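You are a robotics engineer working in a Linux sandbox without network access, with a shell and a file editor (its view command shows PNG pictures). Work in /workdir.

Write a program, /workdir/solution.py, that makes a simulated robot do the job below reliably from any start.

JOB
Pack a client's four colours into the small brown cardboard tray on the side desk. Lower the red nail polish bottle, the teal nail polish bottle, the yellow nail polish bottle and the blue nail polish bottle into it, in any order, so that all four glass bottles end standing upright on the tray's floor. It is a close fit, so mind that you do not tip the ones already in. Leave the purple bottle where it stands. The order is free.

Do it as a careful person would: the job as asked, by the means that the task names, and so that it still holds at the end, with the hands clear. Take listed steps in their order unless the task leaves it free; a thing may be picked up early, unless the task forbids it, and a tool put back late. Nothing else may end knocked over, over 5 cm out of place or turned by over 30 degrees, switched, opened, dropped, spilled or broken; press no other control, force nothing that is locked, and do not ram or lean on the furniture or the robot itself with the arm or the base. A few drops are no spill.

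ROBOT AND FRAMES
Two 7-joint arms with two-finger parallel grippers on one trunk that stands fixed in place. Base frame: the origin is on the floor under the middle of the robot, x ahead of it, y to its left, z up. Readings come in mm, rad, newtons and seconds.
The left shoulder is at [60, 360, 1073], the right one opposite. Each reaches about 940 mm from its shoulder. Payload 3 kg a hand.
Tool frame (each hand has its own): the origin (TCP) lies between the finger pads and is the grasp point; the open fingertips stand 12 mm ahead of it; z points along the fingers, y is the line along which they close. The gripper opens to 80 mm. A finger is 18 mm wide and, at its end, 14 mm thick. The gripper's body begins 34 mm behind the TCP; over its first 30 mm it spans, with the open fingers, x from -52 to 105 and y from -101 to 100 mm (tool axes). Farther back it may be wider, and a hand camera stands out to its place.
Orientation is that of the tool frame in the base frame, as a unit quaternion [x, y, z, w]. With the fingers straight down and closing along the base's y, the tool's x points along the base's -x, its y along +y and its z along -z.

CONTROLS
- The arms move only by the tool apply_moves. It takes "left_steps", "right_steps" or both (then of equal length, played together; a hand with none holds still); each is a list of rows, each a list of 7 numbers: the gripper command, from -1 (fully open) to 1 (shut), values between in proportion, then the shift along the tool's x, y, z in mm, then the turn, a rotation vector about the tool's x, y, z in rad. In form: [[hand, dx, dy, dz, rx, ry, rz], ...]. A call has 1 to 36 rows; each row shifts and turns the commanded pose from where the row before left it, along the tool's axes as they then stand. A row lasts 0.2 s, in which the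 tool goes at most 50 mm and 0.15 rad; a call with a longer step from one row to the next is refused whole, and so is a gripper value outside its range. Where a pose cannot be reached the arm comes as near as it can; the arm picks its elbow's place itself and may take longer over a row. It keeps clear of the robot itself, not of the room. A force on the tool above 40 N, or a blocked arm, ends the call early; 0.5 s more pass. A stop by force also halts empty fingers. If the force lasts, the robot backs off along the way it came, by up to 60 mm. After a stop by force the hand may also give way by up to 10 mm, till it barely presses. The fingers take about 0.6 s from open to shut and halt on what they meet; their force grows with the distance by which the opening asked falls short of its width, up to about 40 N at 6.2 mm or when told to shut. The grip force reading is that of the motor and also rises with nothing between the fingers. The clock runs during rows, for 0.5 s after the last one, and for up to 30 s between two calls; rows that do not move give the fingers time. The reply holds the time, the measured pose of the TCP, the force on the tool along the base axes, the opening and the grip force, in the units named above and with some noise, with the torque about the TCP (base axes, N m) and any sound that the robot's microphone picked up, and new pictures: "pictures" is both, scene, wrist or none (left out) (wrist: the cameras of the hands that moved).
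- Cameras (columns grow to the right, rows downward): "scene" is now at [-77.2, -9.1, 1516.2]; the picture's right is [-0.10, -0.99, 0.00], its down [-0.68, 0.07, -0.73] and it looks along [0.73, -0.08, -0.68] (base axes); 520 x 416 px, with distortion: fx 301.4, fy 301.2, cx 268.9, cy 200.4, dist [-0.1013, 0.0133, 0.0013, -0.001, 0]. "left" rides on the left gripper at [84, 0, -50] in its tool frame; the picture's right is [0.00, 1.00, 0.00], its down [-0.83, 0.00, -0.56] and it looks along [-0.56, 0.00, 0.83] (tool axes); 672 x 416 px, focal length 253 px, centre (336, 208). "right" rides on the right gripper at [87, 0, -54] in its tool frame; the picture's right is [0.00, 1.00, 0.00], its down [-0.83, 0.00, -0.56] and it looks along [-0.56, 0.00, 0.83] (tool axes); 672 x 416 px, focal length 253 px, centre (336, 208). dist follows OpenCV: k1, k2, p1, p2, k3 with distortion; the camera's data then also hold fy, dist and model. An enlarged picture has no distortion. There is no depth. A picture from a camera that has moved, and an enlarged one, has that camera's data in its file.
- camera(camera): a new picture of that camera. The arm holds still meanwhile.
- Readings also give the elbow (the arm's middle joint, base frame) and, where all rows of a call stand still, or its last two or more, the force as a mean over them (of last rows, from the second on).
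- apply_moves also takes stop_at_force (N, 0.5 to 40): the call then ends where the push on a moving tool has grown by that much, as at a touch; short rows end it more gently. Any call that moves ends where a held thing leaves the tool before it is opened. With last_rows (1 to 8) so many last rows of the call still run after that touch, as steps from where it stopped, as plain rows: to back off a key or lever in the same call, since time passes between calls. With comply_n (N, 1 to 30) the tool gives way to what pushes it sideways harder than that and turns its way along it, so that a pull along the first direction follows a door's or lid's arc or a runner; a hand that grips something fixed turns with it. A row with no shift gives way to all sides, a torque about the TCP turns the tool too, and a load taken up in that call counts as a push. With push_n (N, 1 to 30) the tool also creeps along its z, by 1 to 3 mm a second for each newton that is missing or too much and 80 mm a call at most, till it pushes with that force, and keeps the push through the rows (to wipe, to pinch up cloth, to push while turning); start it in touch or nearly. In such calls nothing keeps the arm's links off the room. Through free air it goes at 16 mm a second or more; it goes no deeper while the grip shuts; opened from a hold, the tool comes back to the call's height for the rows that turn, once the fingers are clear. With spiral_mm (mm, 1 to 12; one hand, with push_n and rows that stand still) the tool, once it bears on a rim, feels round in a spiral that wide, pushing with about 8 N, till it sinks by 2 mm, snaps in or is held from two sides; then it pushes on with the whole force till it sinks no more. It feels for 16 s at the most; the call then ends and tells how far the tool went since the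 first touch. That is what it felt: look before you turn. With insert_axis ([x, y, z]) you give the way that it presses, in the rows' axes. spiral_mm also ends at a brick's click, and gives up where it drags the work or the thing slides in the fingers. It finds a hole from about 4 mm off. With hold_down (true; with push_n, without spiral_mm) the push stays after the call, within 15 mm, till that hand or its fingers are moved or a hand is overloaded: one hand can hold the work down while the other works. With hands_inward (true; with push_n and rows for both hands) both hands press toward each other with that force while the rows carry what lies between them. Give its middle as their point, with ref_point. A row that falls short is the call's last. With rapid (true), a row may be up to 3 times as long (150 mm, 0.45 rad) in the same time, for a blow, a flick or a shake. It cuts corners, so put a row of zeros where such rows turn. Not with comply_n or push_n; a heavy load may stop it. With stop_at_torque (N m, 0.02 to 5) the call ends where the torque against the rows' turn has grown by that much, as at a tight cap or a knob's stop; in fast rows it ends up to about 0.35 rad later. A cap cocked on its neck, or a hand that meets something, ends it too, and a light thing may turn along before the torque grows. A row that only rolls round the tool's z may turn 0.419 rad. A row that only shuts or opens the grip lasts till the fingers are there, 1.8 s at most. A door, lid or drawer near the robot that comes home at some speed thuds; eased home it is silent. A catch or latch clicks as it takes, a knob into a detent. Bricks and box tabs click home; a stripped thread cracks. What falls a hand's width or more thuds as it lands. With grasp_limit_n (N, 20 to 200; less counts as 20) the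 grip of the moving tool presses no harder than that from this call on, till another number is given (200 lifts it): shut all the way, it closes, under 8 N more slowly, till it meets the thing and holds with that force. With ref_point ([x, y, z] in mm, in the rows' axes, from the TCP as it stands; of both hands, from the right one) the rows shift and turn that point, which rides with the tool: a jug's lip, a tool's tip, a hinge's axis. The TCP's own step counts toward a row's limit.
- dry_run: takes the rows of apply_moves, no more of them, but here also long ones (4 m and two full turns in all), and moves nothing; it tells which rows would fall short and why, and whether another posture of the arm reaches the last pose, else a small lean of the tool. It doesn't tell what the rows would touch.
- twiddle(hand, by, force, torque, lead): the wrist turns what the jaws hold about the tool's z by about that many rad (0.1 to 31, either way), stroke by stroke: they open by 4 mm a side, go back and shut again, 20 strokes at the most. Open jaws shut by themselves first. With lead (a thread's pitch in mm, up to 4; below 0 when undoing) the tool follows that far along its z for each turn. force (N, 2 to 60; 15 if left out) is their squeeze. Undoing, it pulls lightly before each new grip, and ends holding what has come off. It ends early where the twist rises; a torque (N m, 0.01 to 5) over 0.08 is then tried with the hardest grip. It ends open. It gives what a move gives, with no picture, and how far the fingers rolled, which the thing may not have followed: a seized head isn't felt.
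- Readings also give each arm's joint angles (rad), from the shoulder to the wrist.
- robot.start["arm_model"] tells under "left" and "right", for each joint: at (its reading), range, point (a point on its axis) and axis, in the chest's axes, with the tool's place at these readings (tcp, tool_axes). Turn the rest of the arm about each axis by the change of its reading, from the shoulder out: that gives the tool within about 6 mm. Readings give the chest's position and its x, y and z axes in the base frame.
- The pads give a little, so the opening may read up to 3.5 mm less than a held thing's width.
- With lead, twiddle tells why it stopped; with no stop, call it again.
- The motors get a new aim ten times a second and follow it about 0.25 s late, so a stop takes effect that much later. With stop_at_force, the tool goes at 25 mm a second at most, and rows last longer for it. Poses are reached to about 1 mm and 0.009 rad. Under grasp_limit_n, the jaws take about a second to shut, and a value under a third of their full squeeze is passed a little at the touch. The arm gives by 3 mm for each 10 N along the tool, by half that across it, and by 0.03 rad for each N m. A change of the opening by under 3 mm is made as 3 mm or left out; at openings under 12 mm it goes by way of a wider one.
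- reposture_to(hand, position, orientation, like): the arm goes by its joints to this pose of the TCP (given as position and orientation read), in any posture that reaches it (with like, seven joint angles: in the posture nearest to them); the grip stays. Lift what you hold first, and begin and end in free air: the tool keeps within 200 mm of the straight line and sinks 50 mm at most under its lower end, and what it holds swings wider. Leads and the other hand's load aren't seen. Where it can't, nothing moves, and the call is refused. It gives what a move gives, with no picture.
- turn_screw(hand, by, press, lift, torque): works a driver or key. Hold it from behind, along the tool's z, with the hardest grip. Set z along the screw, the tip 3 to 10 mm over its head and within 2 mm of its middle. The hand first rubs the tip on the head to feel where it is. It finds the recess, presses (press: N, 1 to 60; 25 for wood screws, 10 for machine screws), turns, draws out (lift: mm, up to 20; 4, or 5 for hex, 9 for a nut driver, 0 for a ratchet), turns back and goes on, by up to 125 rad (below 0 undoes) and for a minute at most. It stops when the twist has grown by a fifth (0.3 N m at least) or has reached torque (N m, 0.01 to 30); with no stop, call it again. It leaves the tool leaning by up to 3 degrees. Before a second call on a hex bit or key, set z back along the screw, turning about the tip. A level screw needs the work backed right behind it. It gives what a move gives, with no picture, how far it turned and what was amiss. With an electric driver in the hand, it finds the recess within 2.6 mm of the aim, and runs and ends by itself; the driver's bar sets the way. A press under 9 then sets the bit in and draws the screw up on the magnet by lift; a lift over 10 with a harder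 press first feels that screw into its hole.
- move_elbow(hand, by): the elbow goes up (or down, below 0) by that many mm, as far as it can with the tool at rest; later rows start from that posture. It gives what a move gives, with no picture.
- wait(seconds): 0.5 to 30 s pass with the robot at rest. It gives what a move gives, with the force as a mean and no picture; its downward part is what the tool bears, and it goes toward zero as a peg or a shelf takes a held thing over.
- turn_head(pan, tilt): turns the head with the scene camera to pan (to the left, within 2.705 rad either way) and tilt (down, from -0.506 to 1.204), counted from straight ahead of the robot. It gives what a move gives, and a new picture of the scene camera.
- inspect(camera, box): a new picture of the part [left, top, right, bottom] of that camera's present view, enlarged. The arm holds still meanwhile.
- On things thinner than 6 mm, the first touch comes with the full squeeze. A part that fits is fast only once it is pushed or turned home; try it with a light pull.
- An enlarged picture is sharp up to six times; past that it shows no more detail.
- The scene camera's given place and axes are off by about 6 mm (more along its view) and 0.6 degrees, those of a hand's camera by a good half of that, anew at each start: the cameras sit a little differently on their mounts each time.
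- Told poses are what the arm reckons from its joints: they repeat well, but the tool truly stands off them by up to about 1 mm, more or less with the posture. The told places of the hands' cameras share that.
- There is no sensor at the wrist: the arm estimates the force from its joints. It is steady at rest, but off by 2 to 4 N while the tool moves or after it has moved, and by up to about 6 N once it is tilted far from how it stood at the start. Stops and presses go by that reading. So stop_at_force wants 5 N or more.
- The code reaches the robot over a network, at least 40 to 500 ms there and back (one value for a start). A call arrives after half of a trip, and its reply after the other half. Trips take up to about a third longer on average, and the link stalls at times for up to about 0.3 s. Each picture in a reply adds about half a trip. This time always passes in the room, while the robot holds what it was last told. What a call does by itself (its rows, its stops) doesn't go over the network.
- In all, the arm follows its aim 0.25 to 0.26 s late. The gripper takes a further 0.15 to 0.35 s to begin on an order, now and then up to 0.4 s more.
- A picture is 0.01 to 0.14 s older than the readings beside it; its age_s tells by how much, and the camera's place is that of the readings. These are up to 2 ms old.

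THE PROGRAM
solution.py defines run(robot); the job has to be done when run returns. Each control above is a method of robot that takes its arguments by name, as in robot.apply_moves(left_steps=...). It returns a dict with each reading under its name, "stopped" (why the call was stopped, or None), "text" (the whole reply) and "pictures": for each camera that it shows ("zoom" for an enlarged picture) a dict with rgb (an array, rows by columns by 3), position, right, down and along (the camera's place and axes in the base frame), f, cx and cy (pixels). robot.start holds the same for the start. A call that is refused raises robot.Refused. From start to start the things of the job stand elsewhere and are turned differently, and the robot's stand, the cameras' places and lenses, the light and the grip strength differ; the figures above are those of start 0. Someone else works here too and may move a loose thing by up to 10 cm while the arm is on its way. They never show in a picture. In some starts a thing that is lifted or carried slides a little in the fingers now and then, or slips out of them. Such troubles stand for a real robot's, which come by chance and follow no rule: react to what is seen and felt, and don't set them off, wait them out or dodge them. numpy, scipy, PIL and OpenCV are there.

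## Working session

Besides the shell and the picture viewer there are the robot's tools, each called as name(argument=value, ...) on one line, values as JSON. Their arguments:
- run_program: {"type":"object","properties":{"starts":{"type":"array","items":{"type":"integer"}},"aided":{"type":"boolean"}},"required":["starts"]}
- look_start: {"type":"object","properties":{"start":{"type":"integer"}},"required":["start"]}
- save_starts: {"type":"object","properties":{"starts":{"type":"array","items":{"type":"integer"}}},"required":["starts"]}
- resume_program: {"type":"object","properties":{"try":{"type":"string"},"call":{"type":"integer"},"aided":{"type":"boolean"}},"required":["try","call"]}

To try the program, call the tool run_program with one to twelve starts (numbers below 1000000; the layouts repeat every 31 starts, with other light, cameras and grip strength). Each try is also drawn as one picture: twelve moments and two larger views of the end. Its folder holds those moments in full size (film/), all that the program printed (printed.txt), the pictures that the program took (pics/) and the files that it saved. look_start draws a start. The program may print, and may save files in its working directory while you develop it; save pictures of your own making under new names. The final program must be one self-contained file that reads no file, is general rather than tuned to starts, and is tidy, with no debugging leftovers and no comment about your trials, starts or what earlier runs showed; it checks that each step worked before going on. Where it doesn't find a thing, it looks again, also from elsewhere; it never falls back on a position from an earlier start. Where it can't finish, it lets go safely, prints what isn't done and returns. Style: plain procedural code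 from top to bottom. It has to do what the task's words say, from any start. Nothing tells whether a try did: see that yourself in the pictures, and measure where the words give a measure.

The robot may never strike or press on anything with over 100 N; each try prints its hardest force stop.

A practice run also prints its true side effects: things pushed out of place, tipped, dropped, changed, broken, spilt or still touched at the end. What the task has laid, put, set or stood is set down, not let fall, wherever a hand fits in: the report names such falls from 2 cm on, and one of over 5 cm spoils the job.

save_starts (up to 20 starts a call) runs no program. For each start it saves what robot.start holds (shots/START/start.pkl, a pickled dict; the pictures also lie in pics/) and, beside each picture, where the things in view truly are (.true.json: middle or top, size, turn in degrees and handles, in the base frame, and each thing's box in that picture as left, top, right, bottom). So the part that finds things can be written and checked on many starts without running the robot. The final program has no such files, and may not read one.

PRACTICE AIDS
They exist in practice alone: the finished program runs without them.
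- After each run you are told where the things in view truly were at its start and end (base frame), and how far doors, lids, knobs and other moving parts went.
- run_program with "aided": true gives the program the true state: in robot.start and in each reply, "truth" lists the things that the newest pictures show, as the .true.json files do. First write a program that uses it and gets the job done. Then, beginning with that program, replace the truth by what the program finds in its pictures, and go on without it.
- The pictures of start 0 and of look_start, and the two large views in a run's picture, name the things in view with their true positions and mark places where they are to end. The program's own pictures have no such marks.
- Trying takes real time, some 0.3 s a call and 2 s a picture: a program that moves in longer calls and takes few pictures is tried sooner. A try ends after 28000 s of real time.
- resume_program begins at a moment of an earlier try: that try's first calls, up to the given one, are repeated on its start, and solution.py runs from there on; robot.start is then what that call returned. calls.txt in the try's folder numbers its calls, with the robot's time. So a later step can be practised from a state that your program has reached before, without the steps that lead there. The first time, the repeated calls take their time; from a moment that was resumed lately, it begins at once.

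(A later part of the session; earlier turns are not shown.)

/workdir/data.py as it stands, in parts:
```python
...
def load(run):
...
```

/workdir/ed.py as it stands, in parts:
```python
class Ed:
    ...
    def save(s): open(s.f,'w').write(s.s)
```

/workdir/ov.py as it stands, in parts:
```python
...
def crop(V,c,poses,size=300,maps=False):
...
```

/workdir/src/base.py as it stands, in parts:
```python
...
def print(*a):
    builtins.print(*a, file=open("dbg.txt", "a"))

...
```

View /workdir/runs/019_start101/film.png

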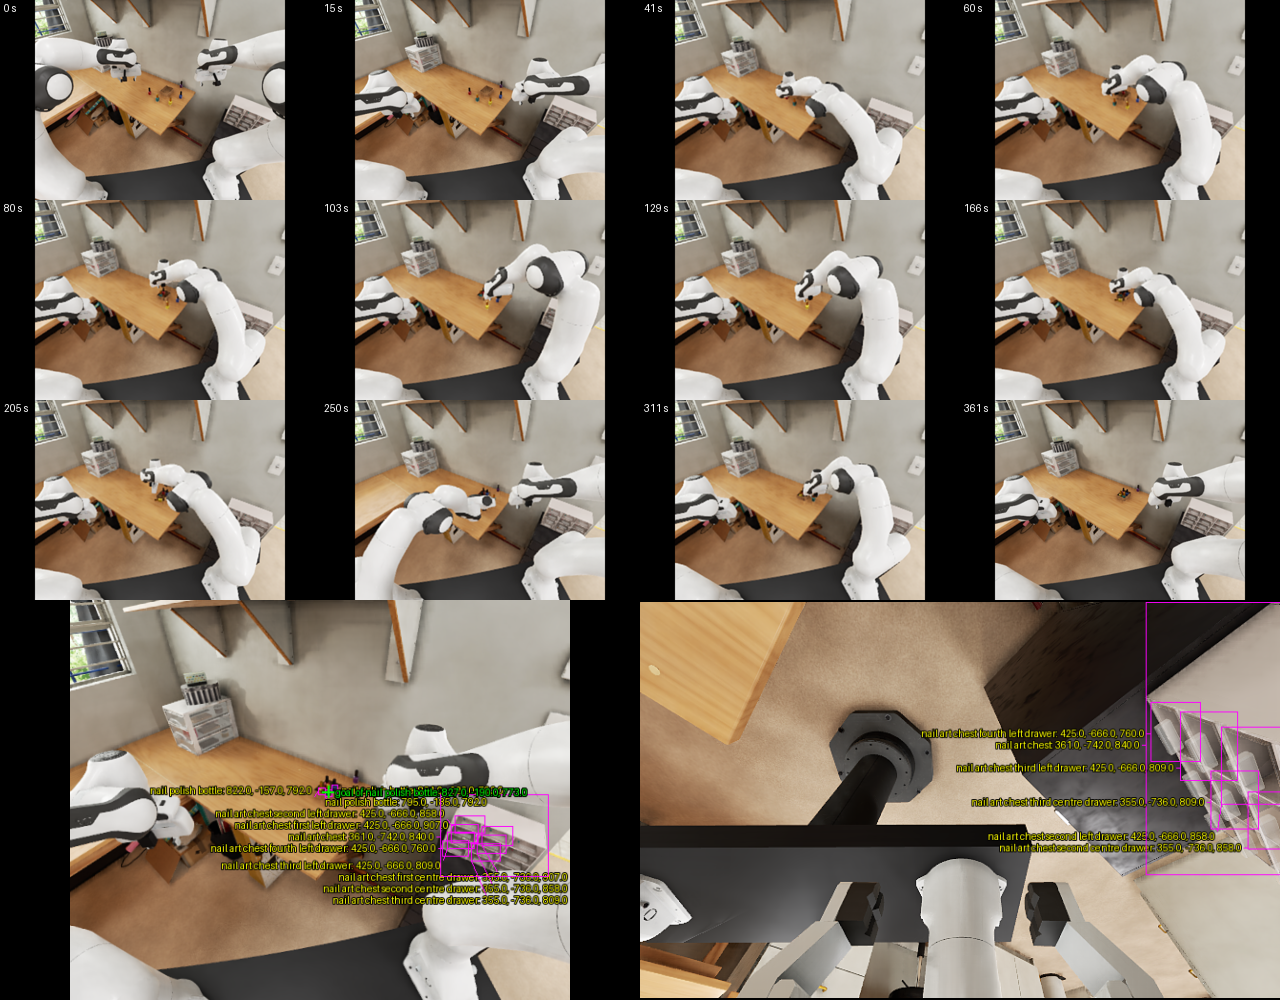

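```bash
cd /workdir; cat runs/019_start101/printed.txt; wc -l runs/019_start101/calls.txt; sed -n 1,380p solution.py
```

```text
The yellow bottle slipped out of the fingers.
The yellow bottle slipped out of the fingers.
The teal bottle slipped out of the fingers.
All four bottles stand in the tray.
139 runs/019_start101/calls.txt
"""Pack the red, teal, yellow and blue nail polish bottles upright into the cardboard tray.

Lengths are in mm, angles in rad. A pose is a pair (p, R) in the base frame. A bottle's p is the
middle of its foot and its z axis points to the cap. The dict w holds the robot and what it knows.
"""
import functools
import itertools

import cv2
import numpy as np
from scipy.ndimage import map_coordinates
from scipy.optimize import least_squares
from scipy.spatial.transform import Rotation

WANTED = ("red", "teal", "yellow", "blue")
COLOURS = WANTED + ("purple",)
SQUARE = ("teal", "yellow")             # square bottles with gold caps; the rest are round with black caps
SIDE = {"left": 1.0, "right": -1.0}
UP = np.array([0.0, 0.0, 1.0])

DESK = 770.0                            # height of the desk top
RIM, FLOOR = 36.0, 3.0                  # the tray's rim and floor above the desk
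OPENING = np.array([54.0, 45.0])        # half the length and width inside the rim
SLOTS = np.array([[26.0 * a, 20.5 * b, FLOOR] for a in (1, -1) for b in (1, -1)])
CAP, BODY = 58.0, 20.0                  # the two heights above its foot at which a bottle is gripped
WIDTH = {CAP: 16.0, BODY: 31.0}
PICK_PLAY, RELEASE_PLAY = 18.0, 10.0    # how much wider than the bottle the fingers open
HOLDS = [(height, twist, WIDTH[height] + play + 20 * abs(twist))       # grip height, twist and finger gap, the best first
         for play in (PICK_PLAY, 9.0) for twist in (0.0, 0.3, -0.3, 0.6, -0.6) for height in (CAP, BODY)]
TRAVEL = DESK + 118.0                   # an empty hand travels with all its parts above this

CIRCLE = np.array([[np.cos(a), np.sin(a), 0.0] for a in np.arange(16) * np.pi / 8])
CORNERS = np.array([[1.0, 1, 0], [-1, 1, 0], [-1, -1, 0], [1, -1, 0]])
TILTS = np.radians([*range(-133, 36, 7), *range(84, 134, 7)])    # in between, the cap would hide the bottle from the camera
YAWS = np.radians(np.arange(0, 360, 10))


# ---------------------------------------------------------------- geometry

def turned(vector):
    return Rotation.from_rotvec(vector).as_matrix()


def turn_between(R0, R1):
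    return Rotation.from_matrix(R1 @ R0.T).as_rotvec()


def length(v):
    return np.linalg.norm(v, axis=-1)


def placed(points, pose):
    return pose[0] + points @ pose[1].T


def inside_hull(corners, points):
    """How far each point lies inside the convex hull of the corners, by their first two coordinates."""
    corners = np.array(corners)[:, :2]
    hull = corners[cv2.convexHull(corners.astype(np.float32), returnPoints=False)[:, 0]]
    normal = (np.roll(hull, -1, 0) - hull)[:, ::-1] * [-1, 1]
    normal /= length(normal)[:, None] + 1e-9
    return (normal @ points[:, :2].T - (hull * normal).sum(1)[:, None]).min(0)


def tool_axes(yaw, tilt):
    """Fingers down with the camera towards yaw, then tilted so that the camera rises."""
    c, s = np.cos(tilt), np.sin(tilt)
    return turned(UP * yaw) @ np.array([[c, 0, s], [0, -1, 0], [s, 0, -c]])


def bottle_axes(heading, tilt):
    return turned(UP * heading) @ turned([0, tilt, 0])


def heading_of(pose):
    return np.arctan2(pose[1][1, 2], pose[1][0, 2])


def unrolled(pose):
    """A tilted bottle's pose with its y axis level."""
    return pose[0], bottle_axes(heading_of(pose), np.arccos(np.clip(pose[1][2, 2], -1, 1)))


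def upright(pose):
    return pose[1][2, 2] > 0.99


def grip_point(pose, height=CAP):
    return pose[0] + height * pose[1][:, 2]


def in_tray(w, p):
    return bool((abs((p - w["tray"][0]) @ w["tray"][1])[:2] < OPENING).all())


def ground(w, p):
    return DESK + FLOOR * in_tray(w, p)


def standing(w, p, yaw):
    return np.array([p[0], p[1], ground(w, p)]), bottle_axes(yaw, 0)


def lying(w, colour, middle, heading):
    R = bottle_axes(heading, np.pi / 2)
    return np.array([middle[0], middle[1], ground(w, middle) + (12.5 if colour in SQUARE else 15)]) - 19 * R[:, 2], R


def swung(pose, height, angle):
    """A bottle, swung round the place where it is gripped."""
    R = turned(UP * angle) @ pose[1]
    return grip_point(pose, height) - height * R[:, 2], R


def stack(section, levels):
    return np.vstack([section * radius + UP * height for radius, height in levels])


def shapes(colour):
    """Convex outlines of the body, of its shoulder (which always shows the colour) and of the cap."""
    if colour in SQUARE:
        return (stack(CORNERS * [11.6, 13.8, 0], [(1, 1), (1, 36.5)]),
                stack(CORNERS * [9.1, 11.5, 0], [(1, 24), (1, 35.5)]), stack(CIRCLE, [(7.7, 40), (7.9, 72.6)]))
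    return (stack(CIRCLE, [(14.7, 1), (14.7, 29), (8.7, 36)]),
            stack(CIRCLE, [(13.7, 24), (13.7, 29), (8.7, 35)]), stack(CIRCLE, [(7.5, 40), (7.8, 73.6)]))


SHAPES = {colour: shapes(colour) for colour in COLOURS}
GRIPS = np.array([[tool_axes(yaw, tilt) for yaw in YAWS] for tilt in TILTS])
HAND_OUTLINE = np.vstack([CORNERS * [52, 101, 0] - 70 * UP, CORNERS * [50, 50, 0] - 230 * UP, [[106, 0, -70]]])
BOTTLE_SKIN = stack(CIRCLE[::2], [(17, 0), (17, 19), (17, 38), (8.5, 50), (8.5, 62), (8.5, 74)])


def apart(a, b):
    """How far the foot or the cap of a bottle differs between two poses."""
    return max(length(a[0] - b[0]), length(grip_point(a) - grip_point(b)))


# ---------------------------------------------------------------- pictures

def ramp(x, zero, one):
    return np.clip((x - zero) / (one - zero), 0, 1)


def colour_maps(rgb):
    """How much each pixel looks like each polish and cap, judged against the wood's tint and brightness."""
    log = np.log(cv2.GaussianBlur(rgb.astype(np.float32), (0, 0), 0.7) + 8)
    tint = np.dstack([log[..., 0] - log[..., 1], log[..., 2] - log[..., 1], log.mean(2)])
    wood = tint[(abs(tint[..., 0] - 0.3) < 0.2) & (abs(tint[..., 1] + 0.46) < 0.24)]
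    if len(wood):
        tint -= np.median(wood[wood[:, 2] >= np.percentile(wood[:, 2], 40)], 0)
    r, b, light = np.moveaxis(tint, 2, 0)
    return dict(light=np.ascontiguousarray(light),
                wood=ramp(abs(r), 0.14, 0.06) * ramp(abs(b), 0.16, 0.08) * ramp(abs(light), 0.55, 0.35),
                red=ramp(r, 0.3, 0.7) * ramp(r + b, 0.6, 1.0) * ramp(b, 0.75, 0.55),
                teal=ramp(r, -0.28, -0.55) * ramp(b, 0.72, 0.52),
                yellow=ramp(b, -0.12, -0.42) * ramp(r + b / 4, -0.02, -0.16),
                blue=ramp(b, 0.5, 0.78) * ramp(r, 0, -0.2),
                purple=ramp(b, 0.55, 0.8) * ramp(r, -0.02, 0.15),
                gold=ramp(b, -0.2, -0.55) * ramp(r + b / 4, -0.32, -0.16) * ramp(r, 0.85, 0.65),
                pale=ramp(r + b, -0.12, -0.3) * ramp(r, -0.45, -0.3),
                glare=ramp(light, 0.1, 0.3),
                black=ramp(light, -0.8, -1.3) * ramp(abs(r), 0.65, 0.4) * ramp(abs(b - 0.18), 0.62, 0.4),
                grey=ramp(b - r, 0.22, 0.4) * ramp(b, 0.63, 0.52) * ramp(r, -0.48, -0.36))


def camera_of(picture):
    return dict(eye=np.array(picture["position"]), axes=np.array([picture[k] for k in ("right", "down", "along")]),
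                f=picture["f"], centre=np.array([picture["cx"], picture["cy"]]) - 0.5)


def project(view, points):
    q = (points - view["eye"]) @ view["axes"].T
    return q[..., :2] / np.maximum(q[..., 2:], 5.0) * view["f"] + view["centre"]


def at_height(view, px, z):
    ray = np.append((px - view["centre"]) / view["f"], 1) @ view["axes"]
    return view["eye"] + ray * (z - view["eye"][2]) / min(ray[2], -1e-3)


def sample(image, px):
    return map_coordinates(image, [px[..., 1], px[..., 0]], order=1, mode="nearest")


def paint(mask, view, points, value):
    corners = np.clip(project(view, points), -4000, 4000).round().astype(np.int32)
    cv2.fillConvexPoly(mask, cv2.convexHull(corners), value)


def remounted(camera, error):
    return dict(camera, eye=camera["eye"] + error[:3], axes=camera["axes"] @ turned(error[3:]))


def pad_edges(gap):
    """Points on the outline of the two dark finger pads (tool frame), with the outline's way and its outside."""
    edges = [((9.1, 9.3, 7.8), (9.1, 9.45, -4.7), (0, 1, 0)), ((6, 8, -5.75), (-7.5, 7.95, -5.75), (0, 1, 0)),
             ((9.1, 2, 9.6), (9.1, 6.5, 9.6), (0, 0, 1)), ((-7.65, 2, -5.7), (-7.65, 6, -5.7), (-1, 0, 0))]
    pad = np.array([(p + [0, gap / 2, 0], np.subtract(b, a) / 20, out) for a, b, out in edges for p in np.linspace(a, b, 6)])
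    return np.concatenate([pad, pad * [1, -1, 1]]).transpose(1, 0, 2)


def mount_error(camera, rgb, gap):
    """How a hand camera sits off its told place, from the pads in its picture; None if they show badly."""
    grey = cv2.GaussianBlur(rgb.astype(np.float32).mean(2), (0, 0), 0.7)
    points, along, outward = pad_edges(gap)
    px = project(camera, points)
    normal = (project(camera, points + along) - px)[:, ::-1] * [1, -1]
    normal *= (np.sign(((project(camera, points + outward) - px) * normal).sum(1)) / length(normal))[:, None]
    shifts = np.mgrid[-14:14.1:0.8, -14:14.1:0.8, -15:15.1:1.5].reshape(3, -1).T @ camera["axes"]
    px = project(camera, points - shifts[:, None])
    inside, outside = sample(grey, px - 2.5 * normal), sample(grey, px + 2.5 * normal)
    error = np.append(shifts[(np.minimum(outside - inside, 60) - inside / 2).mean(1).argmax()], [0, 0, 0])
    spread = np.repeat([3.0, 0.005], 3)
    for reach in (5, 4, 3):
        s = np.arange(-reach, reach + 0.1, 0.25)
        px = project(remounted(camera, error), points)
        line = px[:, None] + s[:, None] * normal[:, None]
        rise = sample(grey, line + normal[:, None]) - sample(grey, line - normal[:, None])
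        weight = np.maximum(rise - 0.6 * rise.max(1)[:, None], 0) * (abs(s - s[rise.argmax(1)][:, None]) < 2.5) + 1e-9
        px += normal * (weight @ s / weight.sum(1))[:, None]
        sharp = rise.max(1) > 15
        fit = least_squares(lambda x: np.append(2 * sharp * ((project(remounted(camera, x), points) - px) * normal).sum(1),
                                                x / spread), error, loss="soft_l1", x_scale=spread)
        error = fit.x
    return error if (sharp & (abs(fit.fun[:len(px)]) < 1.2)).mean() > 0.75 else None


def hand_view(w, hand):
    """The newest picture of a hand camera, calibrated, with the gripper masked."""
    picture, gap, (p, R) = w["reply"]["pictures"][hand], finger_gap(w, hand), tool_pose(w, hand)
    told = camera_of(picture)
    mount, errors = w["mounts"].setdefault(hand, (dict(told, eye=(told["eye"] - p) @ R, axes=told["axes"] @ R), []))
    error = mount_error(mount, picture["rgb"], gap) if gap > 24 else None
    if error is not None:
        errors.append(error)
    camera = remounted(mount, np.median(errors or [np.zeros(6)], 0))
    fingers = np.zeros(picture["rgb"].shape[:2], np.uint8)
    fingers[-16:] = 1
    for sections in ([(11, 8, 7, 12), (11, 10, 9, -9)], [(12, 8, 12, -7), (14, 14, 20, -36)]):
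        hull = np.vstack([CORNERS * [dx, dy, 0] + [0, gap / 2 + y, z] for dx, dy, y, z in sections])
        paint(fingers, camera, hull, 1)
        paint(fingers, camera, hull * [1, -1, 1], 1)
    return dict(camera, eye=p + R @ camera["eye"], axes=camera["axes"] @ R.T, maps=colour_maps(picture["rgb"]), fingers=fingers)


def scene_view(w, aim):
    """Turn the head to a point and take an enlarged picture of the desk around it."""
    way = aim - w["robot"].start["pictures"]["scene"]["position"]
    w["reply"] = w["robot"].turn_head(pan=float(np.arctan2(way[1], way[0])), tilt=float(np.arctan2(-way[2], length(way[:2]))))
    wide = camera_of(w["reply"]["pictures"]["scene"])
    middle, half = project(wide, aim), np.array([380, 304]) * wide["f"] / length(way)
    picture = w["robot"].inspect(camera="scene", box=[int(v) for v in (*(middle - half), *(middle + half))])["pictures"]["zoom"]
    return dict(camera_of(picture), maps=colour_maps(picture["rgb"]), fingers=np.zeros(picture["rgb"].shape[:2], np.uint8))


def hidden(w, view, colour=None, pose=None):
    """The pixels taken by the gripper, by known bottles and by the tray's walls, as far as they lie before the given bottle."""
    bottles = {c: b for c, b in w["bottles"].items() if c != colour} | ({colour: pose} if pose else {})
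    parts = [(placed(shape + 2.5 * np.sign(shape - shape.mean(0)), bottle), int(c != colour))
             for c, bottle in bottles.items() for shape in SHAPES[c][::2]]
    mask = np.zeros_like(view["fingers"])
    for points, value in sorted(parts, key=lambda part: -length(part[0].mean(0) - view["eye"])):
        paint(mask, view, points, value)
    corners = CORNERS * [*(OPENING + 1), 0]
    for a, b in zip(corners, np.roll(corners, 1, 0)) if pose else ():
        eye, body = ((p - w["tray"][0]) @ w["tray"][1] - a for p in (view["eye"], pose[0] + 19 * pose[1][:, 2]))
        if (eye @ (a + b)) * (body @ (a + b)) < 0:
            paint(mask, view, placed(np.array([a, b, a + (RIM + 2) * UP, b + (RIM + 2) * UP]), w["tray"]), 1)
    return (mask | view["fingers"]) > 0


# ---------------------------------------------------------------- finding the desk and the tray

def desk_outline(view, centre):
    """The corners of the stretch of wood around a point on the desk."""
    grid = centre + np.mgrid[-360:361:4, -360:361:4, :1].T[0]
    wood = map_coordinates(view["maps"]["wood"], project(view, grid).T[::-1], order=0).T > 0.5
    count, labels = cv2.connectedComponents(cv2.morphologyEx(wood.astype(np.uint8), cv2.MORPH_OPEN, np.ones((5, 5))))
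    if count < 2:
        return []
    points = grid[labels == 1 + np.bincount(labels.ravel())[1:].argmax()]
    return list(points[cv2.convexHull(points[:, :2].astype(np.float32), returnPoints=False)[:, 0]])


def rim_match(view, mask, centre, yaws, reach, cell):
    """Best place for the rim, which is lighter than the inside: pose, and each side's contrast and visible share."""
    n, border = int((reach + 60) / cell), int(60 / cell)
    half, step = np.round(OPENING / cell).astype(int), max(1, round(1.5 / cell))
    lens = np.column_stack([np.eye(3, 2) * view["f"], np.append(view["centre"], 1)]) @ view["axes"]
    found = []
    for yaw in yaws:
        grid = turned(UP * yaw) * cell
        grid[:, 2] = centre + RIM * UP - n * (grid[:, 0] + grid[:, 1])
        warp = lens @ (grid - np.outer(view["eye"], UP))
        light, clear = (cv2.warpPerspective(image.astype(np.float32), warp, (2 * n + 1, 2 * n + 1),
                                            flags=cv2.INTER_LINEAR | cv2.WARP_INVERSE_MAP)
                        for image in (view["maps"]["light"], ~mask))
        sides = []
        for axis, box in ((1, (1, 2 * half[1] - 1)), (0, (2 * half[0] - 1, 1))):
            shows = np.roll(clear, step, axis) * np.roll(clear, -step, axis)
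            rise = np.tanh((np.roll(light, -step, axis) - np.roll(light, step, axis)) / 0.25) * shows
            sides += [[np.roll(cv2.blur(image, box), -sign * half[1 - axis], axis) for image in (sign * rise, shows)]
                      for sign in (1, -1)]
        sides = np.array(sides)[..., border:-border, border:-border]
        total = np.sqrt(np.maximum(sides[:, 0], 0) + 0.04).sum(0)
        row, col = np.unravel_index(total.argmax(), total.shape)
        pose = (grid @ [col + border, row + border, 1] - RIM * UP, turned(UP * yaw))
        found.append((total[row, col], pose, *sides[..., row, col].T))
    return max(found, key=lambda item: item[0])[1:]


def match_near(view, mask, pose, reach):
    yaw = np.arctan2(pose[1][1, 0], pose[1][0, 0])
    return rim_match(view, mask, pose[0], yaw + np.radians(np.arange(-4, 4.1, 0.5)), reach, 0.5)


def find_tray(w, view, centre, reach):
    """The tray's pose, if all four sides of its rim show within reach of a point."""
    mask = hidden(w, view)
    rough = rim_match(view, mask, centre, np.radians(np.arange(-90, 90, 4)), reach, 1.5)[0]
    pose, contrast, shows = match_near(view, mask, rough, 20)
    return pose if contrast.min() > 0.33 and contrast.mean() > 0.52 and (contrast / (shows + 1e-6)).min() > 0.42 else None


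def check_tray(w, view):
    """Refine the tray's pose where it shows. False if the picture says that it is no longer there."""
    mask, sight = hidden(w, view), view["eye"] - w["tray"][0] - RIM * UP
    pose, contrast, shows = match_near(view, mask, w["tray"], 6)
    if shows.mean() < 0.35 or sight[2] < 0.45 * length(sight):
        return True
    if (contrast.sum() < 0.5 * shows.sum() or (contrast < 0.3 * shows - 0.1).any()
            or match_near(view, mask, w["tray"], 25)[1].sum() > contrast.sum() + 0.35):
        return False
    if shows.mean() > 0.55 and shows.reshape(2, 2).max(1).min() > 0.6:
        w["tray"] = ((pose[0] + w["tray"][0]) / 2, pose[1]) if length(pose[0] - w["tray"][0]) < 3 else pose
    return True


# ---------------------------------------------------------------- finding the bottles

def cap_maps(w, view, colour, scale):
    """Where a cap may be and where one surely is. Wide dark areas are no cap, and in the tray only its grey top tells."""
    maps, tray = view["maps"], np.zeros_like(view["fingers"])
    if colour in SQUARE:
        return np.maximum(maps["gold"], maps["pale"]), maps["gold"]
    paint(tray, view, placed(stack(CORNERS * [*(OPENING + 3), 0], [(1, 0), (1, RIM)]), w["tray"]), 1)
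    narrow = cv2.morphologyEx(maps["black"], cv2.MORPH_TOPHAT, np.ones((int(12 * scale) * 2 + 1,) * 2))
    return np.maximum(maps["black"], maps["grey"]), np.where(tray, maps["grey"], narrow)


def share_in_sight(view, mask, points):
    canvas = np.zeros_like(view["fingers"])
    paint(canvas, view, points, 1)
    return min(canvas[~mask].sum() / (cv2.contourArea(cv2.convexHull(project(view, points).astype(np.float32))) + 1), 1)


def patch(w, view, colour, pose, margin, blur):
    """The usable pixels on and around a bottle, with how much they speak for and against its polish and its cap."""
    scale = view["f"] / length(pose[0] + 42 * pose[1][:, 2] - view["eye"])
    mask, outside = hidden(w, view, colour, pose), np.ones_like(view["fingers"])
    paint(outside, view, placed(np.vstack(SHAPES[colour]), pose), 0)
    step, soft = max(1, round(scale * blur ** 0.5)), max(0.9, 0.8 * scale * blur)
    near = (cv2.distanceTransform(outside, cv2.DIST_L2, 3) < margin * scale) & ~mask
    rows, cols = np.array(np.nonzero(near[::step, ::step])) * step
    polish, glare, may, sure = [(cv2.GaussianBlur(m, (0, 0), 0.7 * soft) if blur > 1 else m)[rows, cols]
                                for m in (view["maps"][colour], view["maps"]["glare"], *cap_maps(w, view, colour, scale))]
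    shoulder, cap = (share_in_sight(view, mask, placed(shape, pose)) for shape in SHAPES[colour][1:])
    return dict(view=view, px=np.column_stack([cols, rows]), polish=polish, may=may, sure=sure * (1 - polish),
                no_polish=(1 - polish) * (1 - 0.85 * glare), no_cap=(1 - may) * (1 - 0.85 * glare),
                soft=soft, step=step, scale=scale, shows=min(shoulder, cap + 0.3))


def outlines(part, colour, pose):
    """How much each pixel of a patch belongs to the bottle, to its shoulder and to its cap."""
    body, shoulder, cap = (0.5 + 0.5 * np.tanh(inside_hull(project(part["view"], placed(shape, pose)), part["px"]) / part["soft"])
                           for shape in SHAPES[colour])
    whole = np.maximum(body, cap)
    if (part["view"]["eye"] - pose[0]) @ pose[1][:, 2] < 38:
        cap = cap * (1 - body)
```

run_program(starts=[106,107,108,109,110,111])

```text
start 106: the program ran to its end; ended at 165 s after 63 calls; force stops 0; side effects: none; picture: runs/020_start106/film.png
truly, at the start (base frame, mm): nail polish bottle middle [788.0, 124.0, 789.0], turned -45.0 degrees; trinket tray top [788.0, -46.0, 773.0], turned -47.0 degrees; nail polish bottle middle [682.0, 60.0, 789.0], turned -45.0 degrees; nail polish bottle middle [619.0, -46.0, 789.0], turned -45.0 degrees; nail polish bottle middle [689.0, -159.0, 789.0], turned -45.0 degrees; nail polish bottle cap middle [689.0, -159.0, 826.0], turned -45.0 degrees; nail polish bottle cap middle [682.0, 60.0, 826.0], turned -45.0 degrees; nail polish bottle cap middle [619.0, -46.0, 826.0], turned -45.0 degrees; nail polish bottle cap middle [788.0, 124.0, 826.0], turned -45.0 degrees; nail polish bottle cap middle [852.0, -209.0, 826.0], turned -45.0 degrees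; nail polish bottle middle [852.0, -209.0, 789.0], turned -45.0 degrees; trinket tray middle [788.0, -46.0, 788.0], turned -45.0 degrees
truly, at the end (base frame, mm): nail polish bottle middle [785.0, -12.0, 792.0], turned -50.0 degrees; trinket tray top [789.0, -46.0, 773.0], turned -47.0 degrees; nail polish bottle middle [820.0, -50.0, 792.0], turned -46.0 degrees; nail polish bottle middle [754.0, -41.0, 792.0], turned -42.0 degrees; nail polish bottle middle [792.0, -79.0, 792.0], turned -40.0 degrees; nail art chest first left drawer middle [460.0, -702.0, 907.0], slid to 0.0 (shut 0.0, open 92.0); nail art chest second left drawer middle [460.0, -702.0, 858.0], slid to 0.0 (shut 0.0, open 92.0); nail art chest third left drawer middle [460.0, -702.0, 809.0], slid to 0.0 (shut 0.0, open 92.0); nail art chest first centre drawer middle [390.0, -772.0, 907.0], slid to 0.0 (shut 0.0, open 92.0); nail art chest fourth left drawer middle [460.0, -702.0, 760.0], slid to -0.0 (shut 0.0, open 92.0); nail art chest second centre drawer middle [390.0, -772.0, 858.0], slid to 0.0 (shut 0.0, open 92.0)
truly, parts that move: nail art chest first left drawer slides from 0 (shut) to 92 (open) mm: 0 at the start, 0 to 0 on the way, 0 at the end; nail art chest second left drawer slides from 0 (shut) to 92 (open) mm: 0 at the start, 0 to 0 on the way, 0 at the end; nail art chest third left drawer slides from 0 (shut) to 92 (open) mm: 0 at the start, 0 to 0 on the way, 0 at the end; nail art chest fourth left drawer slides from 0 (shut) to 92 (open) mm: -0 at the start, -0 to -0 on the way, -0 at the end; nail art chest first centre drawer slides from 0 (shut) to 92 (open) mm: 0 at the start, 0 to 0 on the way, 0 at the end; nail art chest second centre drawer slides from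 0 (shut) to 92 (open) mm: 0 at the start, 0 to 0 on the way, 0 at the end
All four bottles stand in the tray.

start 107: the program ran to its end; ended at 148 s after 59 calls; force stops 0; side effects: none; picture: runs/020_start107/film.png
truly, at the start (base frame, mm): nail polish bottle middle [798.0, 204.0, 789.0], turned -45.0 degrees; trinket tray top [798.0, 35.0, 773.0], turned -47.0 degrees; nail polish bottle middle [692.0, 141.0, 789.0], turned -45.0 degrees; nail polish bottle middle [629.0, 35.0, 789.0], turned -45.0 degrees; nail polish bottle middle [699.0, -78.0, 789.0], turned -45.0 degrees; nail polish bottle cap middle [699.0, -78.0, 826.0], turned -45.0 degrees; nail polish bottle cap middle [629.0, 35.0, 826.0], turned -45.0 degrees; nail polish bottle cap middle [862.0, -128.0, 826.0], turned -45.0 degrees; nail polish bottle cap middle [692.0, 141.0, 826.0], turned -45.0 degrees; nail polish bottle middle [862.0, -128.0, 789.0], turned -45.0 degrees; trinket tray middle [798.0, 35.0, 788.0], turned -45.0 degrees; nail polish bottle cap middle [798.0, 204.0, 826.0], turned -45.0 degrees
truly, at the end (base frame, mm): nail polish bottle middle [833.0, 32.0, 792.0], turned -60.0 degrees; trinket tray top [799.0, 35.0, 773.0], turned -47.0 degrees; nail polish bottle middle [795.0, 69.0, 792.0], turned -68.0 degrees; nail polish bottle middle [765.0, 39.0, 792.0], turned -48.0 degrees; nail polish bottle middle [804.0, 3.0, 792.0], turned -40.0 degrees; nail art chest first left drawer middle [424.0, -667.0, 907.0], slid to 0.0 (shut 0.0, open 92.0); nail art chest second left drawer middle [424.0, -667.0, 858.0], slid to 0.0 (shut 0.0, open 92.0); nail art chest third left drawer middle [424.0, -667.0, 809.0], slid to 0.0 (shut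 0.0, open 92.0); nail art chest first centre drawer middle [355.0, -736.0, 907.0], slid to 0.0 (shut 0.0, open 92.0); nail art chest fourth left drawer middle [424.0, -667.0, 760.0], slid to -0.0 (shut 0.0, open 92.0); nail art chest second centre drawer middle [355.0, -736.0, 858.0], slid to 0.0 (shut 0.0, open 92.0); nail art chest middle [361.0, -742.0, 840.0], turned -135.0 degrees; nail art chest third centre drawer middle [355.0, -736.0, 809.0], slid to 0.0 (shut 0.0, open 92.0)
truly, parts that move: nail art chest third left drawer slides from 0 (shut) to 92 (open) mm: 0 at the start, 0 to 0 on the way, 0 at the end; nail art chest fourth left drawer slides from 0 (shut) to 92 (open) mm: -0 at the start, -0 to -0 on the way, -0 at the end; nail art chest second left drawer slides from 0 (shut) to 92 (open) mm: 0 at the start, 0 to 0 on the way, 0 at the end; nail art chest first left drawer slides from 0 (shut) to 92 (open) mm: 0 at the start, 0 to 0 on the way, 0 at the end; nail art chest first centre drawer slides from 0 (shut) to 92 (open) mm: 0 at the start, 0 to 0 on the way, 0 at the end; nail art chest second centre drawer slides from 0 (shut) to 92 (open) mm: 0 at the start, 0 to 0 on the way, 0 at the end; nail art chest third centre drawer slides from 0 (shut) to 92 (open) mm: 0 at the start, 0 to 0 on the way, 0 at the end
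All four bottles stand in the tray.

start 108: the program ran to its end; ended at 149 s after 60 calls; force stops 0; side effects: none; picture: runs/020_start108/film.png
truly, at the start (base frame, mm): nail polish bottle middle [778.0, 28.0, 789.0], turned -45.0 degrees; trinket tray top [778.0, -141.0, 773.0], turned -47.0 degrees; nail polish bottle middle [672.0, -35.0, 789.0], turned -45.0 degrees; nail polish bottle middle [608.0, -141.0, 789.0], turned -45.0 degrees; nail polish bottle middle [679.0, -255.0, 789.0], turned -45.0 degrees; nail polish bottle cap middle [672.0, -35.0, 826.0], turned -45.0 degrees; nail polish bottle cap middle [778.0, 28.0, 826.0], turned -45.0 degrees; nail polish bottle cap middle [608.0, -141.0, 826.0], turned -45.0 degrees; nail polish bottle cap middle [679.0, -255.0, 826.0], turned -45.0 degrees; nail art chest first left drawer middle [460.0, -702.0, 907.0], slid to 0.0 (shut 0.0, open 92.0); nail art chest second left drawer middle [460.0, -702.0, 858.0], slid to 0.0 (shut 0.0, open 92.0); star charm middle [459.0, -675.0, 798.0], turned -70.0 degrees
truly, at the end (base frame, mm): nail polish bottle middle [812.0, -145.0, 792.0], turned -60.0 degrees; trinket tray top [778.0, -141.0, 773.0], turned -47.0 degrees; nail polish bottle middle [774.0, -108.0, 792.0], turned -44.0 degrees; nail polish bottle middle [744.0, -137.0, 792.0], turned -45.0 degrees; nail polish bottle middle [782.0, -174.0, 792.0], turned -50.0 degrees; nail art chest first left drawer middle [460.0, -702.0, 907.0], slid to 0.0 (shut 0.0, open 92.0); nail art chest second left drawer middle [460.0, -702.0, 858.0], slid to 0.0 (shut 0.0, open 92.0); nail art chest third left drawer middle [460.0, -702.0, 809.0], slid to 0.0 (shut 0.0, open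 92.0); nail art chest first centre drawer middle [390.0, -772.0, 907.0], slid to 0.0 (shut 0.0, open 92.0); nail art chest fourth left drawer middle [460.0, -702.0, 760.0], slid to -0.0 (shut 0.0, open 92.0); nail art chest second centre drawer middle [390.0, -772.0, 858.0], slid to 0.0 (shut 0.0, open 92.0); nail polish bottle cap middle [744.0, -137.0, 829.0], turned -45.0 degrees
truly, parts that move: nail art chest first left drawer slides from 0 (shut) to 92 (open) mm: 0 at the start, 0 to 0 on the way, 0 at the end; nail art chest second left drawer slides from 0 (shut) to 92 (open) mm: 0 at the start, 0 to 0 on the way, 0 at the end; nail art chest third left drawer slides from 0 (shut) to 92 (open) mm: 0 at the start, 0 to 0 on the way, 0 at the end; nail art chest first centre drawer slides from 0 (shut) to 92 (open) mm: 0 at the start, 0 to 0 on the way, 0 at the end; nail art chest fourth left drawer slides from 0 (shut) to 92 (open) mm: -0 at the start, -0 to -0 on the way, -0 at the end; nail art chest second centre drawer slides from 0 (shut) to 92 (open) mm: 0 at the start, 0 to 0 on the way, 0 at the end
All four bottles stand in the tray.

start 109: the program ran to its end; ended at 215 s after 77 calls; force stops 0; side effects: none; picture: runs/020_start109/film.png
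truly, at the start (base frame, mm): nail polish bottle middle [781.0, 25.0, 789.0], turned -45.0 degrees; trinket tray top [781.0, -144.0, 773.0], turned -47.0 degrees; nail polish bottle middle [675.0, -38.0, 789.0], turned -45.0 degrees; nail polish bottle middle [611.0, -144.0, 789.0], turned -45.0 degrees; nail polish bottle middle [682.0, -257.0, 789.0], turned -45.0 degrees; nail polish bottle cap middle [675.0, -38.0, 826.0], turned -45.0 degrees; nail polish bottle cap middle [781.0, 25.0, 826.0], turned -45.0 degrees; nail polish bottle cap middle [611.0, -144.0, 826.0], turned -45.0 degrees; nail polish bottle cap middle [682.0, -257.0, 826.0], turned -45.0 degrees; trinket tray middle [781.0, -144.0, 788.0], turned -45.0 degrees; nail polish bottle cap middle [844.0, -307.0, 826.0], turned -45.0 degrees; nail art chest first left drawer middle [424.0, -667.0, 907.0], slid to 0.0 (shut 0.0, open 92.0)
truly, at the end (base frame, mm): nail polish bottle middle [815.0, -147.0, 792.0], turned -60.0 degrees; trinket tray top [781.0, -144.0, 773.0], turned -47.0 degrees; nail polish bottle middle [777.0, -110.0, 792.0], turned -51.0 degrees; nail polish bottle middle [748.0, -139.0, 792.0], turned -46.0 degrees; nail polish bottle middle [784.0, -176.0, 792.0], turned -41.0 degrees; nail art chest first left drawer middle [424.0, -667.0, 907.0], slid to 0.0 (shut 0.0, open 92.0); nail art chest second left drawer middle [424.0, -667.0, 858.0], slid to 0.0 (shut 0.0, open 92.0); nail art chest third left drawer middle [424.0, -667.0, 809.0], slid to 0.0 (shut 0.0, open 92.0); nail art chest first centre drawer middle [355.0, -736.0, 907.0], slid to 0.0 (shut 0.0, open 92.0); nail art chest fourth left drawer middle [424.0, -667.0, 760.0], slid to -0.0 (shut 0.0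, open 92.0); nail art chest second centre drawer middle [355.0, -736.0, 858.0], slid to 0.0 (shut 0.0, open 92.0); nail art chest middle [361.0, -742.0, 840.0], turned -135.0 degrees; nail art chest third centre drawer middle [355.0, -736.0, 809.0], slid to 0.0 (shut 0.0, open 92.0)
truly, parts that move: nail art chest first left drawer slides from 0 (shut) to 92 (open) mm: 0 at the start, 0 to 0 on the way, 0 at the end; nail art chest second left drawer slides from 0 (shut) to 92 (open) mm: 0 at the start, 0 to 0 on the way, 0 at the end; nail art chest third left drawer slides from 0 (shut) to 92 (open) mm: 0 at the start, 0 to 0 on the way, 0 at the end; nail art chest first centre drawer slides from 0 (shut) to 92 (open) mm: 0 at the start, 0 to 0 on the way, 0 at the end; nail art chest fourth left drawer slides from 0 (shut) to 92 (open) mm: -0 at the start, -0 to -0 on the way, -0 at the end; nail art chest second centre drawer slides from 0 (shut) to 92 (open) mm: 0 at the start, 0 to 0 on the way, 0 at the end; nail art chest third centre drawer slides from 0 (shut) to 92 (open) mm: 0 at the start, 0 to 0 on the way, 0 at the end
The teal bottle slipped out of the fingers.
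The yellow bottle slipped out of the fingers.
All four bottles stand in the tray.

start 110: the program ran to its end; ended at 144 s after 58 calls; force stops 0; side effects: none; picture: runs/020_start110/film.png
truly, at the start (base frame, mm): nail polish bottle middle [760.0, 46.0, 789.0], turned -45.0 degrees; trinket tray top [760.0, -123.0, 773.0], turned -47.0 degrees; nail polish bottle middle [654.0, -17.0, 789.0], turned -45.0 degrees; nail polish bottle middle [590.0, -124.0, 789.0], turned -45.0 degrees; nail polish bottle middle [661.0, -237.0, 789.0], turned -45.0 degrees; nail polish bottle cap middle [760.0, 46.0, 826.0], turned -45.0 degrees; nail polish bottle cap middle [661.0, -237.0, 826.0], turned -45.0 degrees; nail polish bottle cap middle [590.0, -124.0, 826.0], turned -45.0 degrees; nail polish bottle cap middle [654.0, -17.0, 826.0], turned -45.0 degrees; nail polish bottle cap middle [824.0, -286.0, 826.0], turned -45.0 degrees; trinket tray middle [760.0, -123.0, 788.0], turned -45.0 degrees; nail polish bottle middle [824.0, -286.0, 789.0], turned -45.0 degrees; nail art chest first left drawer middle [425.0, -666.0, 907.0], slid to 0.0 (shut 0.0, open 92.0); nail art chest second left drawer middle [425.0, -666.0, 858.0], slid to 0.0 (shut 0.0, open 92.0); nail art chest third left drawer middle [425.0, -666.0, 809.0], slid to 0.0 (shut 0.0, open 92.0)
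truly, at the end (base frame, mm): nail polish bottle middle [794.0, -127.0, 792.0], turned -60.0 degrees; trinket tray top [761.0, -123.0, 773.0], turned -47.0 degrees; nail polish bottle middle [757.0, -89.0, 792.0], turned -46.0 degrees; nail polish bottle middle [727.0, -120.0, 792.0], turned -21.0 degrees; nail polish bottle middle [763.0, -155.0, 792.0], turned -50.0 degrees; nail art chest first left drawer middle [425.0, -666.0, 907.0], slid to 0.0 (shut 0.0, open 92.0); nail art chest second left drawer middle [425.0, -666.0, 858.0], slid to 0.0 (shut 0.0, open 92.0); nail art chest third left drawer middle [425.0, -666.0, 809.0], slid to 0.0 (shut 0.0, open 92.0); nail art chest first centre drawer middle [355.0, -736.0, 907.0], slid to 0.0 (shut 0.0, open 92.0); nail art chest fourth left drawer middle [425.0, -666.0, 760.0], slid to -0.0 (shut 0.0, open 92.0); nail art chest second centre drawer middle [355.0, -736.0, 858.0], slid to 0.0 (shut 0.0, open 92.0); nail art chest middle [361.0, -742.0, 840.0], turned -135.0 degrees; nail art chest third centre drawer middle [355.0, -736.0, 809.0], slid to 0.0 (shut 0.0, open 92.0); nail polish bottle cap middle [727.0, -120.0, 829.0], turned -21.0 degrees
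truly, parts that move: nail art chest first left drawer slides from 0 (shut) to 92 (open) mm: 0 at the start, 0 to 0 on the way, 0 at the end; nail art chest second left drawer slides from 0 (shut) to 92 (open) mm: 0 at the start, 0 to 0 on the way, 0 at the end; nail art chest third left drawer slides from 0 (shut) to 92 (open) mm: 0 at the start, 0 to 0 on the way, 0 at the end; nail art chest fourth left drawer slides from 0 (shut) to 92 (open) mm: -0 at the start, -0 to -0 on the way, -0 at the end; nail art chest first centre drawer slides from 0 (shut) to 92 (open) mm: 0 at the start, 0 to 0 on the way, 0 at the end; nail art chest second centre drawer slides from 0 (shut) to 92 (open) mm: 0 at the start, 0 to 0 on the way, 0 at the end; nail art chest third centre drawer slides from 0 (shut) to 92 (open) mm: 0 at the start, 0 to 0 on the way, 0 at the end
All four bottles stand in the tray.

start 111: the program ran to its end; ended at 243 s after 85 calls; force stops 0; side effects: none; picture: runs/020_start111/film.png
truly, at the start (base frame, mm): nail polish bottle middle [707.0, 42.0, 789.0], turned -45.0 degrees; trinket tray top [707.0, -127.0, 773.0], turned -47.0 degrees; nail polish bottle middle [601.0, -21.0, 789.0], turned -45.0 degrees; nail polish bottle middle [537.0, -127.0, 789.0], turned -45.0 degrees; nail polish bottle middle [608.0, -240.0, 789.0], turned -45.0 degrees; nail polish bottle cap middle [608.0, -240.0, 826.0], turned -45.0 degrees; nail polish bottle cap middle [601.0, -21.0, 826.0], turned -45.0 degrees; nail polish bottle cap middle [707.0, 42.0, 826.0], turned -45.0 degrees; nail polish bottle cap middle [537.0, -127.0, 826.0], turned -45.0 degrees; nail polish bottle cap middle [771.0, -290.0, 826.0], turned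 -45.0 degrees; nail polish bottle middle [771.0, -290.0, 789.0], turned -45.0 degrees; trinket tray middle [707.0, -127.0, 788.0], turned -45.0 degrees; nail art chest first left drawer middle [460.0, -702.0, 907.0], slid to 0.0 (shut 0.0, open 92.0); nail art chest second left drawer middle [460.0, -702.0, 858.0], slid to 0.0 (shut 0.0, open 92.0)
truly, at the end (base frame, mm): nail polish bottle middle [740.0, -131.0, 792.0], turned -59.0 degrees; trinket tray top [708.0, -127.0, 773.0], turned -47.0 degrees; nail polish bottle middle [704.0, -94.0, 792.0], turned -46.0 degrees; nail polish bottle middle [674.0, -123.0, 792.0], turned 49.0 degrees; nail polish bottle middle [712.0, -160.0, 792.0], turned -40.0 degrees; nail art chest first left drawer middle [460.0, -702.0, 907.0], slid to 0.0 (shut 0.0, open 92.0); nail art chest second left drawer middle [460.0, -702.0, 858.0], slid to 0.0 (shut 0.0, open 92.0); nail art chest third left drawer middle [460.0, -702.0, 809.0], slid to 0.0 (shut 0.0, open 92.0); nail polish bottle cap middle [674.0, -123.0, 829.0], turned 49.0 degrees; nail polish bottle cap middle [712.0, -160.0, 829.0], turned -40.0 degrees; nail polish bottle cap middle [771.0, -290.0, 826.0], turned -45.0 degrees; nail art chest first centre drawer middle [390.0, -772.0, 907.0], slid to 0.0 (shut 0.0, open 92.0); nail art chest fourth left drawer middle [460.0, -702.0, 760.0], slid to -0.0 (shut 0.0, open 92.0); nail polish bottle middle [771.0, -290.0, 789.0], turned -45.0 degrees; nail art chest second centre drawer middle [390.0, -772.0, 858.0], slid to 0.0 (shut 0.0, open 92.0); nail polish bottle cap middle [704.0, -94.0, 829.0], turned -46.0 degrees
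truly, parts that move: nail art chest first left drawer slides from 0 (shut) to 92 (open) mm: 0 at the start, 0 to 0 on the way, 0 at the end; nail art chest second left drawer slides from 0 (shut) to 92 (open) mm: 0 at the start, 0 to 0 on the way, 0 at the end; nail art chest third left drawer slides from 0 (shut) to 92 (open) mm: 0 at the start, 0 to 0 on the way, 0 at the end; nail art chest first centre drawer slides from 0 (shut) to 92 (open) mm: 0 at the start, 0 to 0 on the way, 0 at the end; nail art chest fourth left drawer slides from 0 (shut) to 92 (open) mm: -0 at the start, -0 to -0 on the way, -0 at the end; nail art chest second centre drawer slides from 0 (shut) to 92 (open) mm: 0 at the start, 0 to 0 on the way, 0 at the end
The yellow bottle slipped out of the fingers.
All four bottles stand in the tray.
```

```bash
cd /workdir; ls runs/020_start111/pics | tail -8; python3 - <<'E'
import glob,os
from PIL import Image, ImageDraw
runs=sorted(glob.glob('runs/019_*')+glob.glob('runs/020_*'))
W,H=336,260
sheet=Image.new('RGB',(W*4,H*3))
for i,r in enumerate(runs):
    ps=sorted(p for p in glob.glob(r+'/pics/*.png') if 'left' in p or 'right' in p)
    im=Image.open(ps[-1]).convert('RGB')
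    im=im.crop((168,40,504,300))
    ImageDraw.Draw(im).text((4,4),r.split('_')[-1]+' '+os.path.basename(ps[-1]),fill=(255,255,255))
    sheet.paste(im,((i%4)*W,(i//4)*H))
sheet.save('ends_100_111.png')
E
```

```text
102_right.json
102_right.png
107_right.json
107_right.png
108_right.json
108_right.png
110_right.json
110_right.png
```

View /workdir/ends_100_111.png

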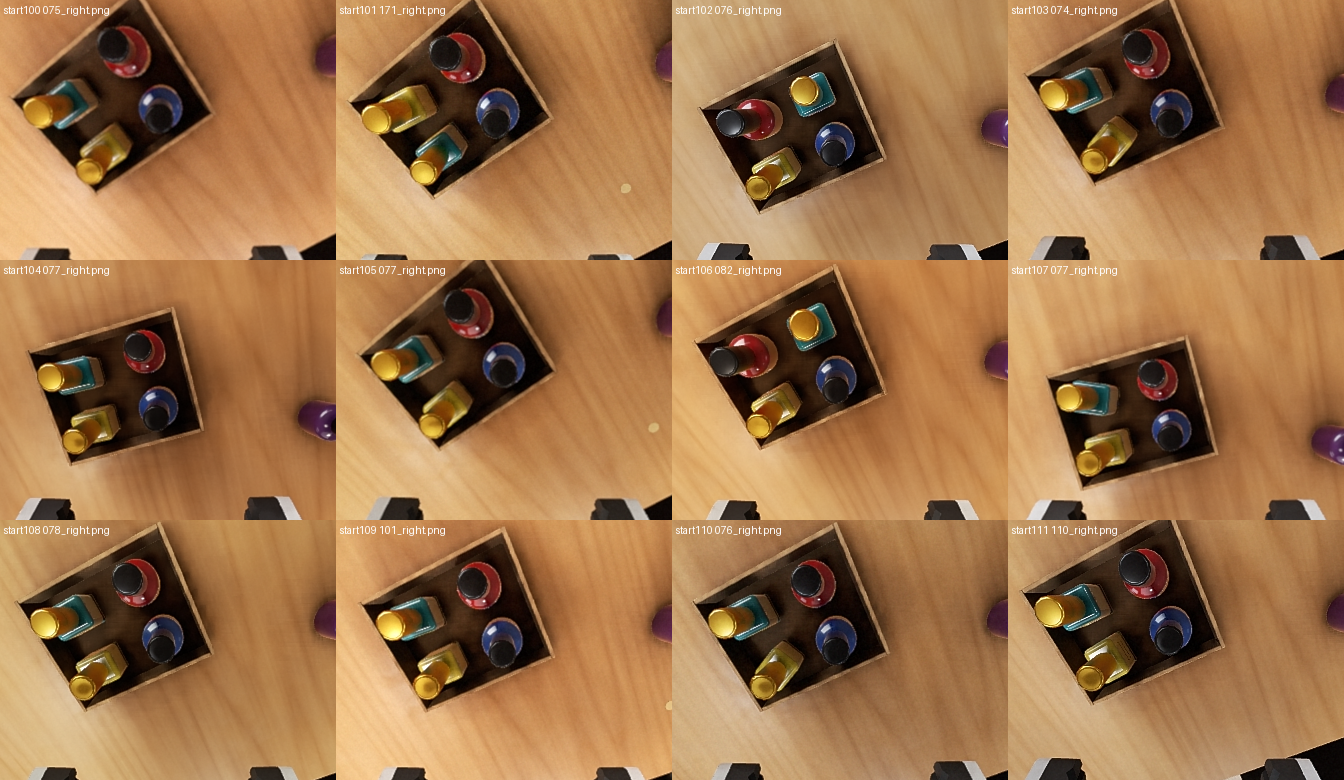

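```bash
cd /workdir; python3 - <<'E'
import glob,os,json
import numpy as np
from PIL import Image, ImageDraw
r='runs/019_start101'
j=json.load(open(r+'/pics/171_right.json')); print(j)
print(sorted(os.path.basename(p) for p in glob.glob(r+'/pics/*.png'))[:16])
E
head -16 runs/019_start101/calls.txt | cut -c1-160
```

```text
{'position': [854.6, -221.6, 991.5], 'right': [0.1768, -0.9842, -0.0029], 'down': [-0.9234, -0.1668, 0.3457], 'along': [-0.3407, -0.0584, -0.9384], 'f': 253.3, 'cx': 336.0, 'cy': 208.0, 'age_s': 0.026}
['000_left.png', '000_right.png', '000_scene.png', '005_scene.png', '006_zoom.png', '007_scene.png', '008_zoom.png', '009_right.png', '011_right.png', '014_right.png', '016_right.png', '019_right.png', '020_right.png', '026_right.png', '028_right.png', '031_right.png']
1 7.4 s apply_moves
2 13.3 s apply_moves
3 14.6 s turn_head
4 14.9 s inspect
5 17.4 s turn_head
6 17.8 s inspect
7 23.1 s apply_moves
8 24.9 s apply_moves
9 33.7 s dry_run
10 36.0 s apply_moves
11 38.1 s apply_moves
12 40.8 s apply_moves
13 42.8 s apply_moves
14 44.4 s apply_moves
15 49.0 s apply_moves
16 52.3 s apply_moves
```

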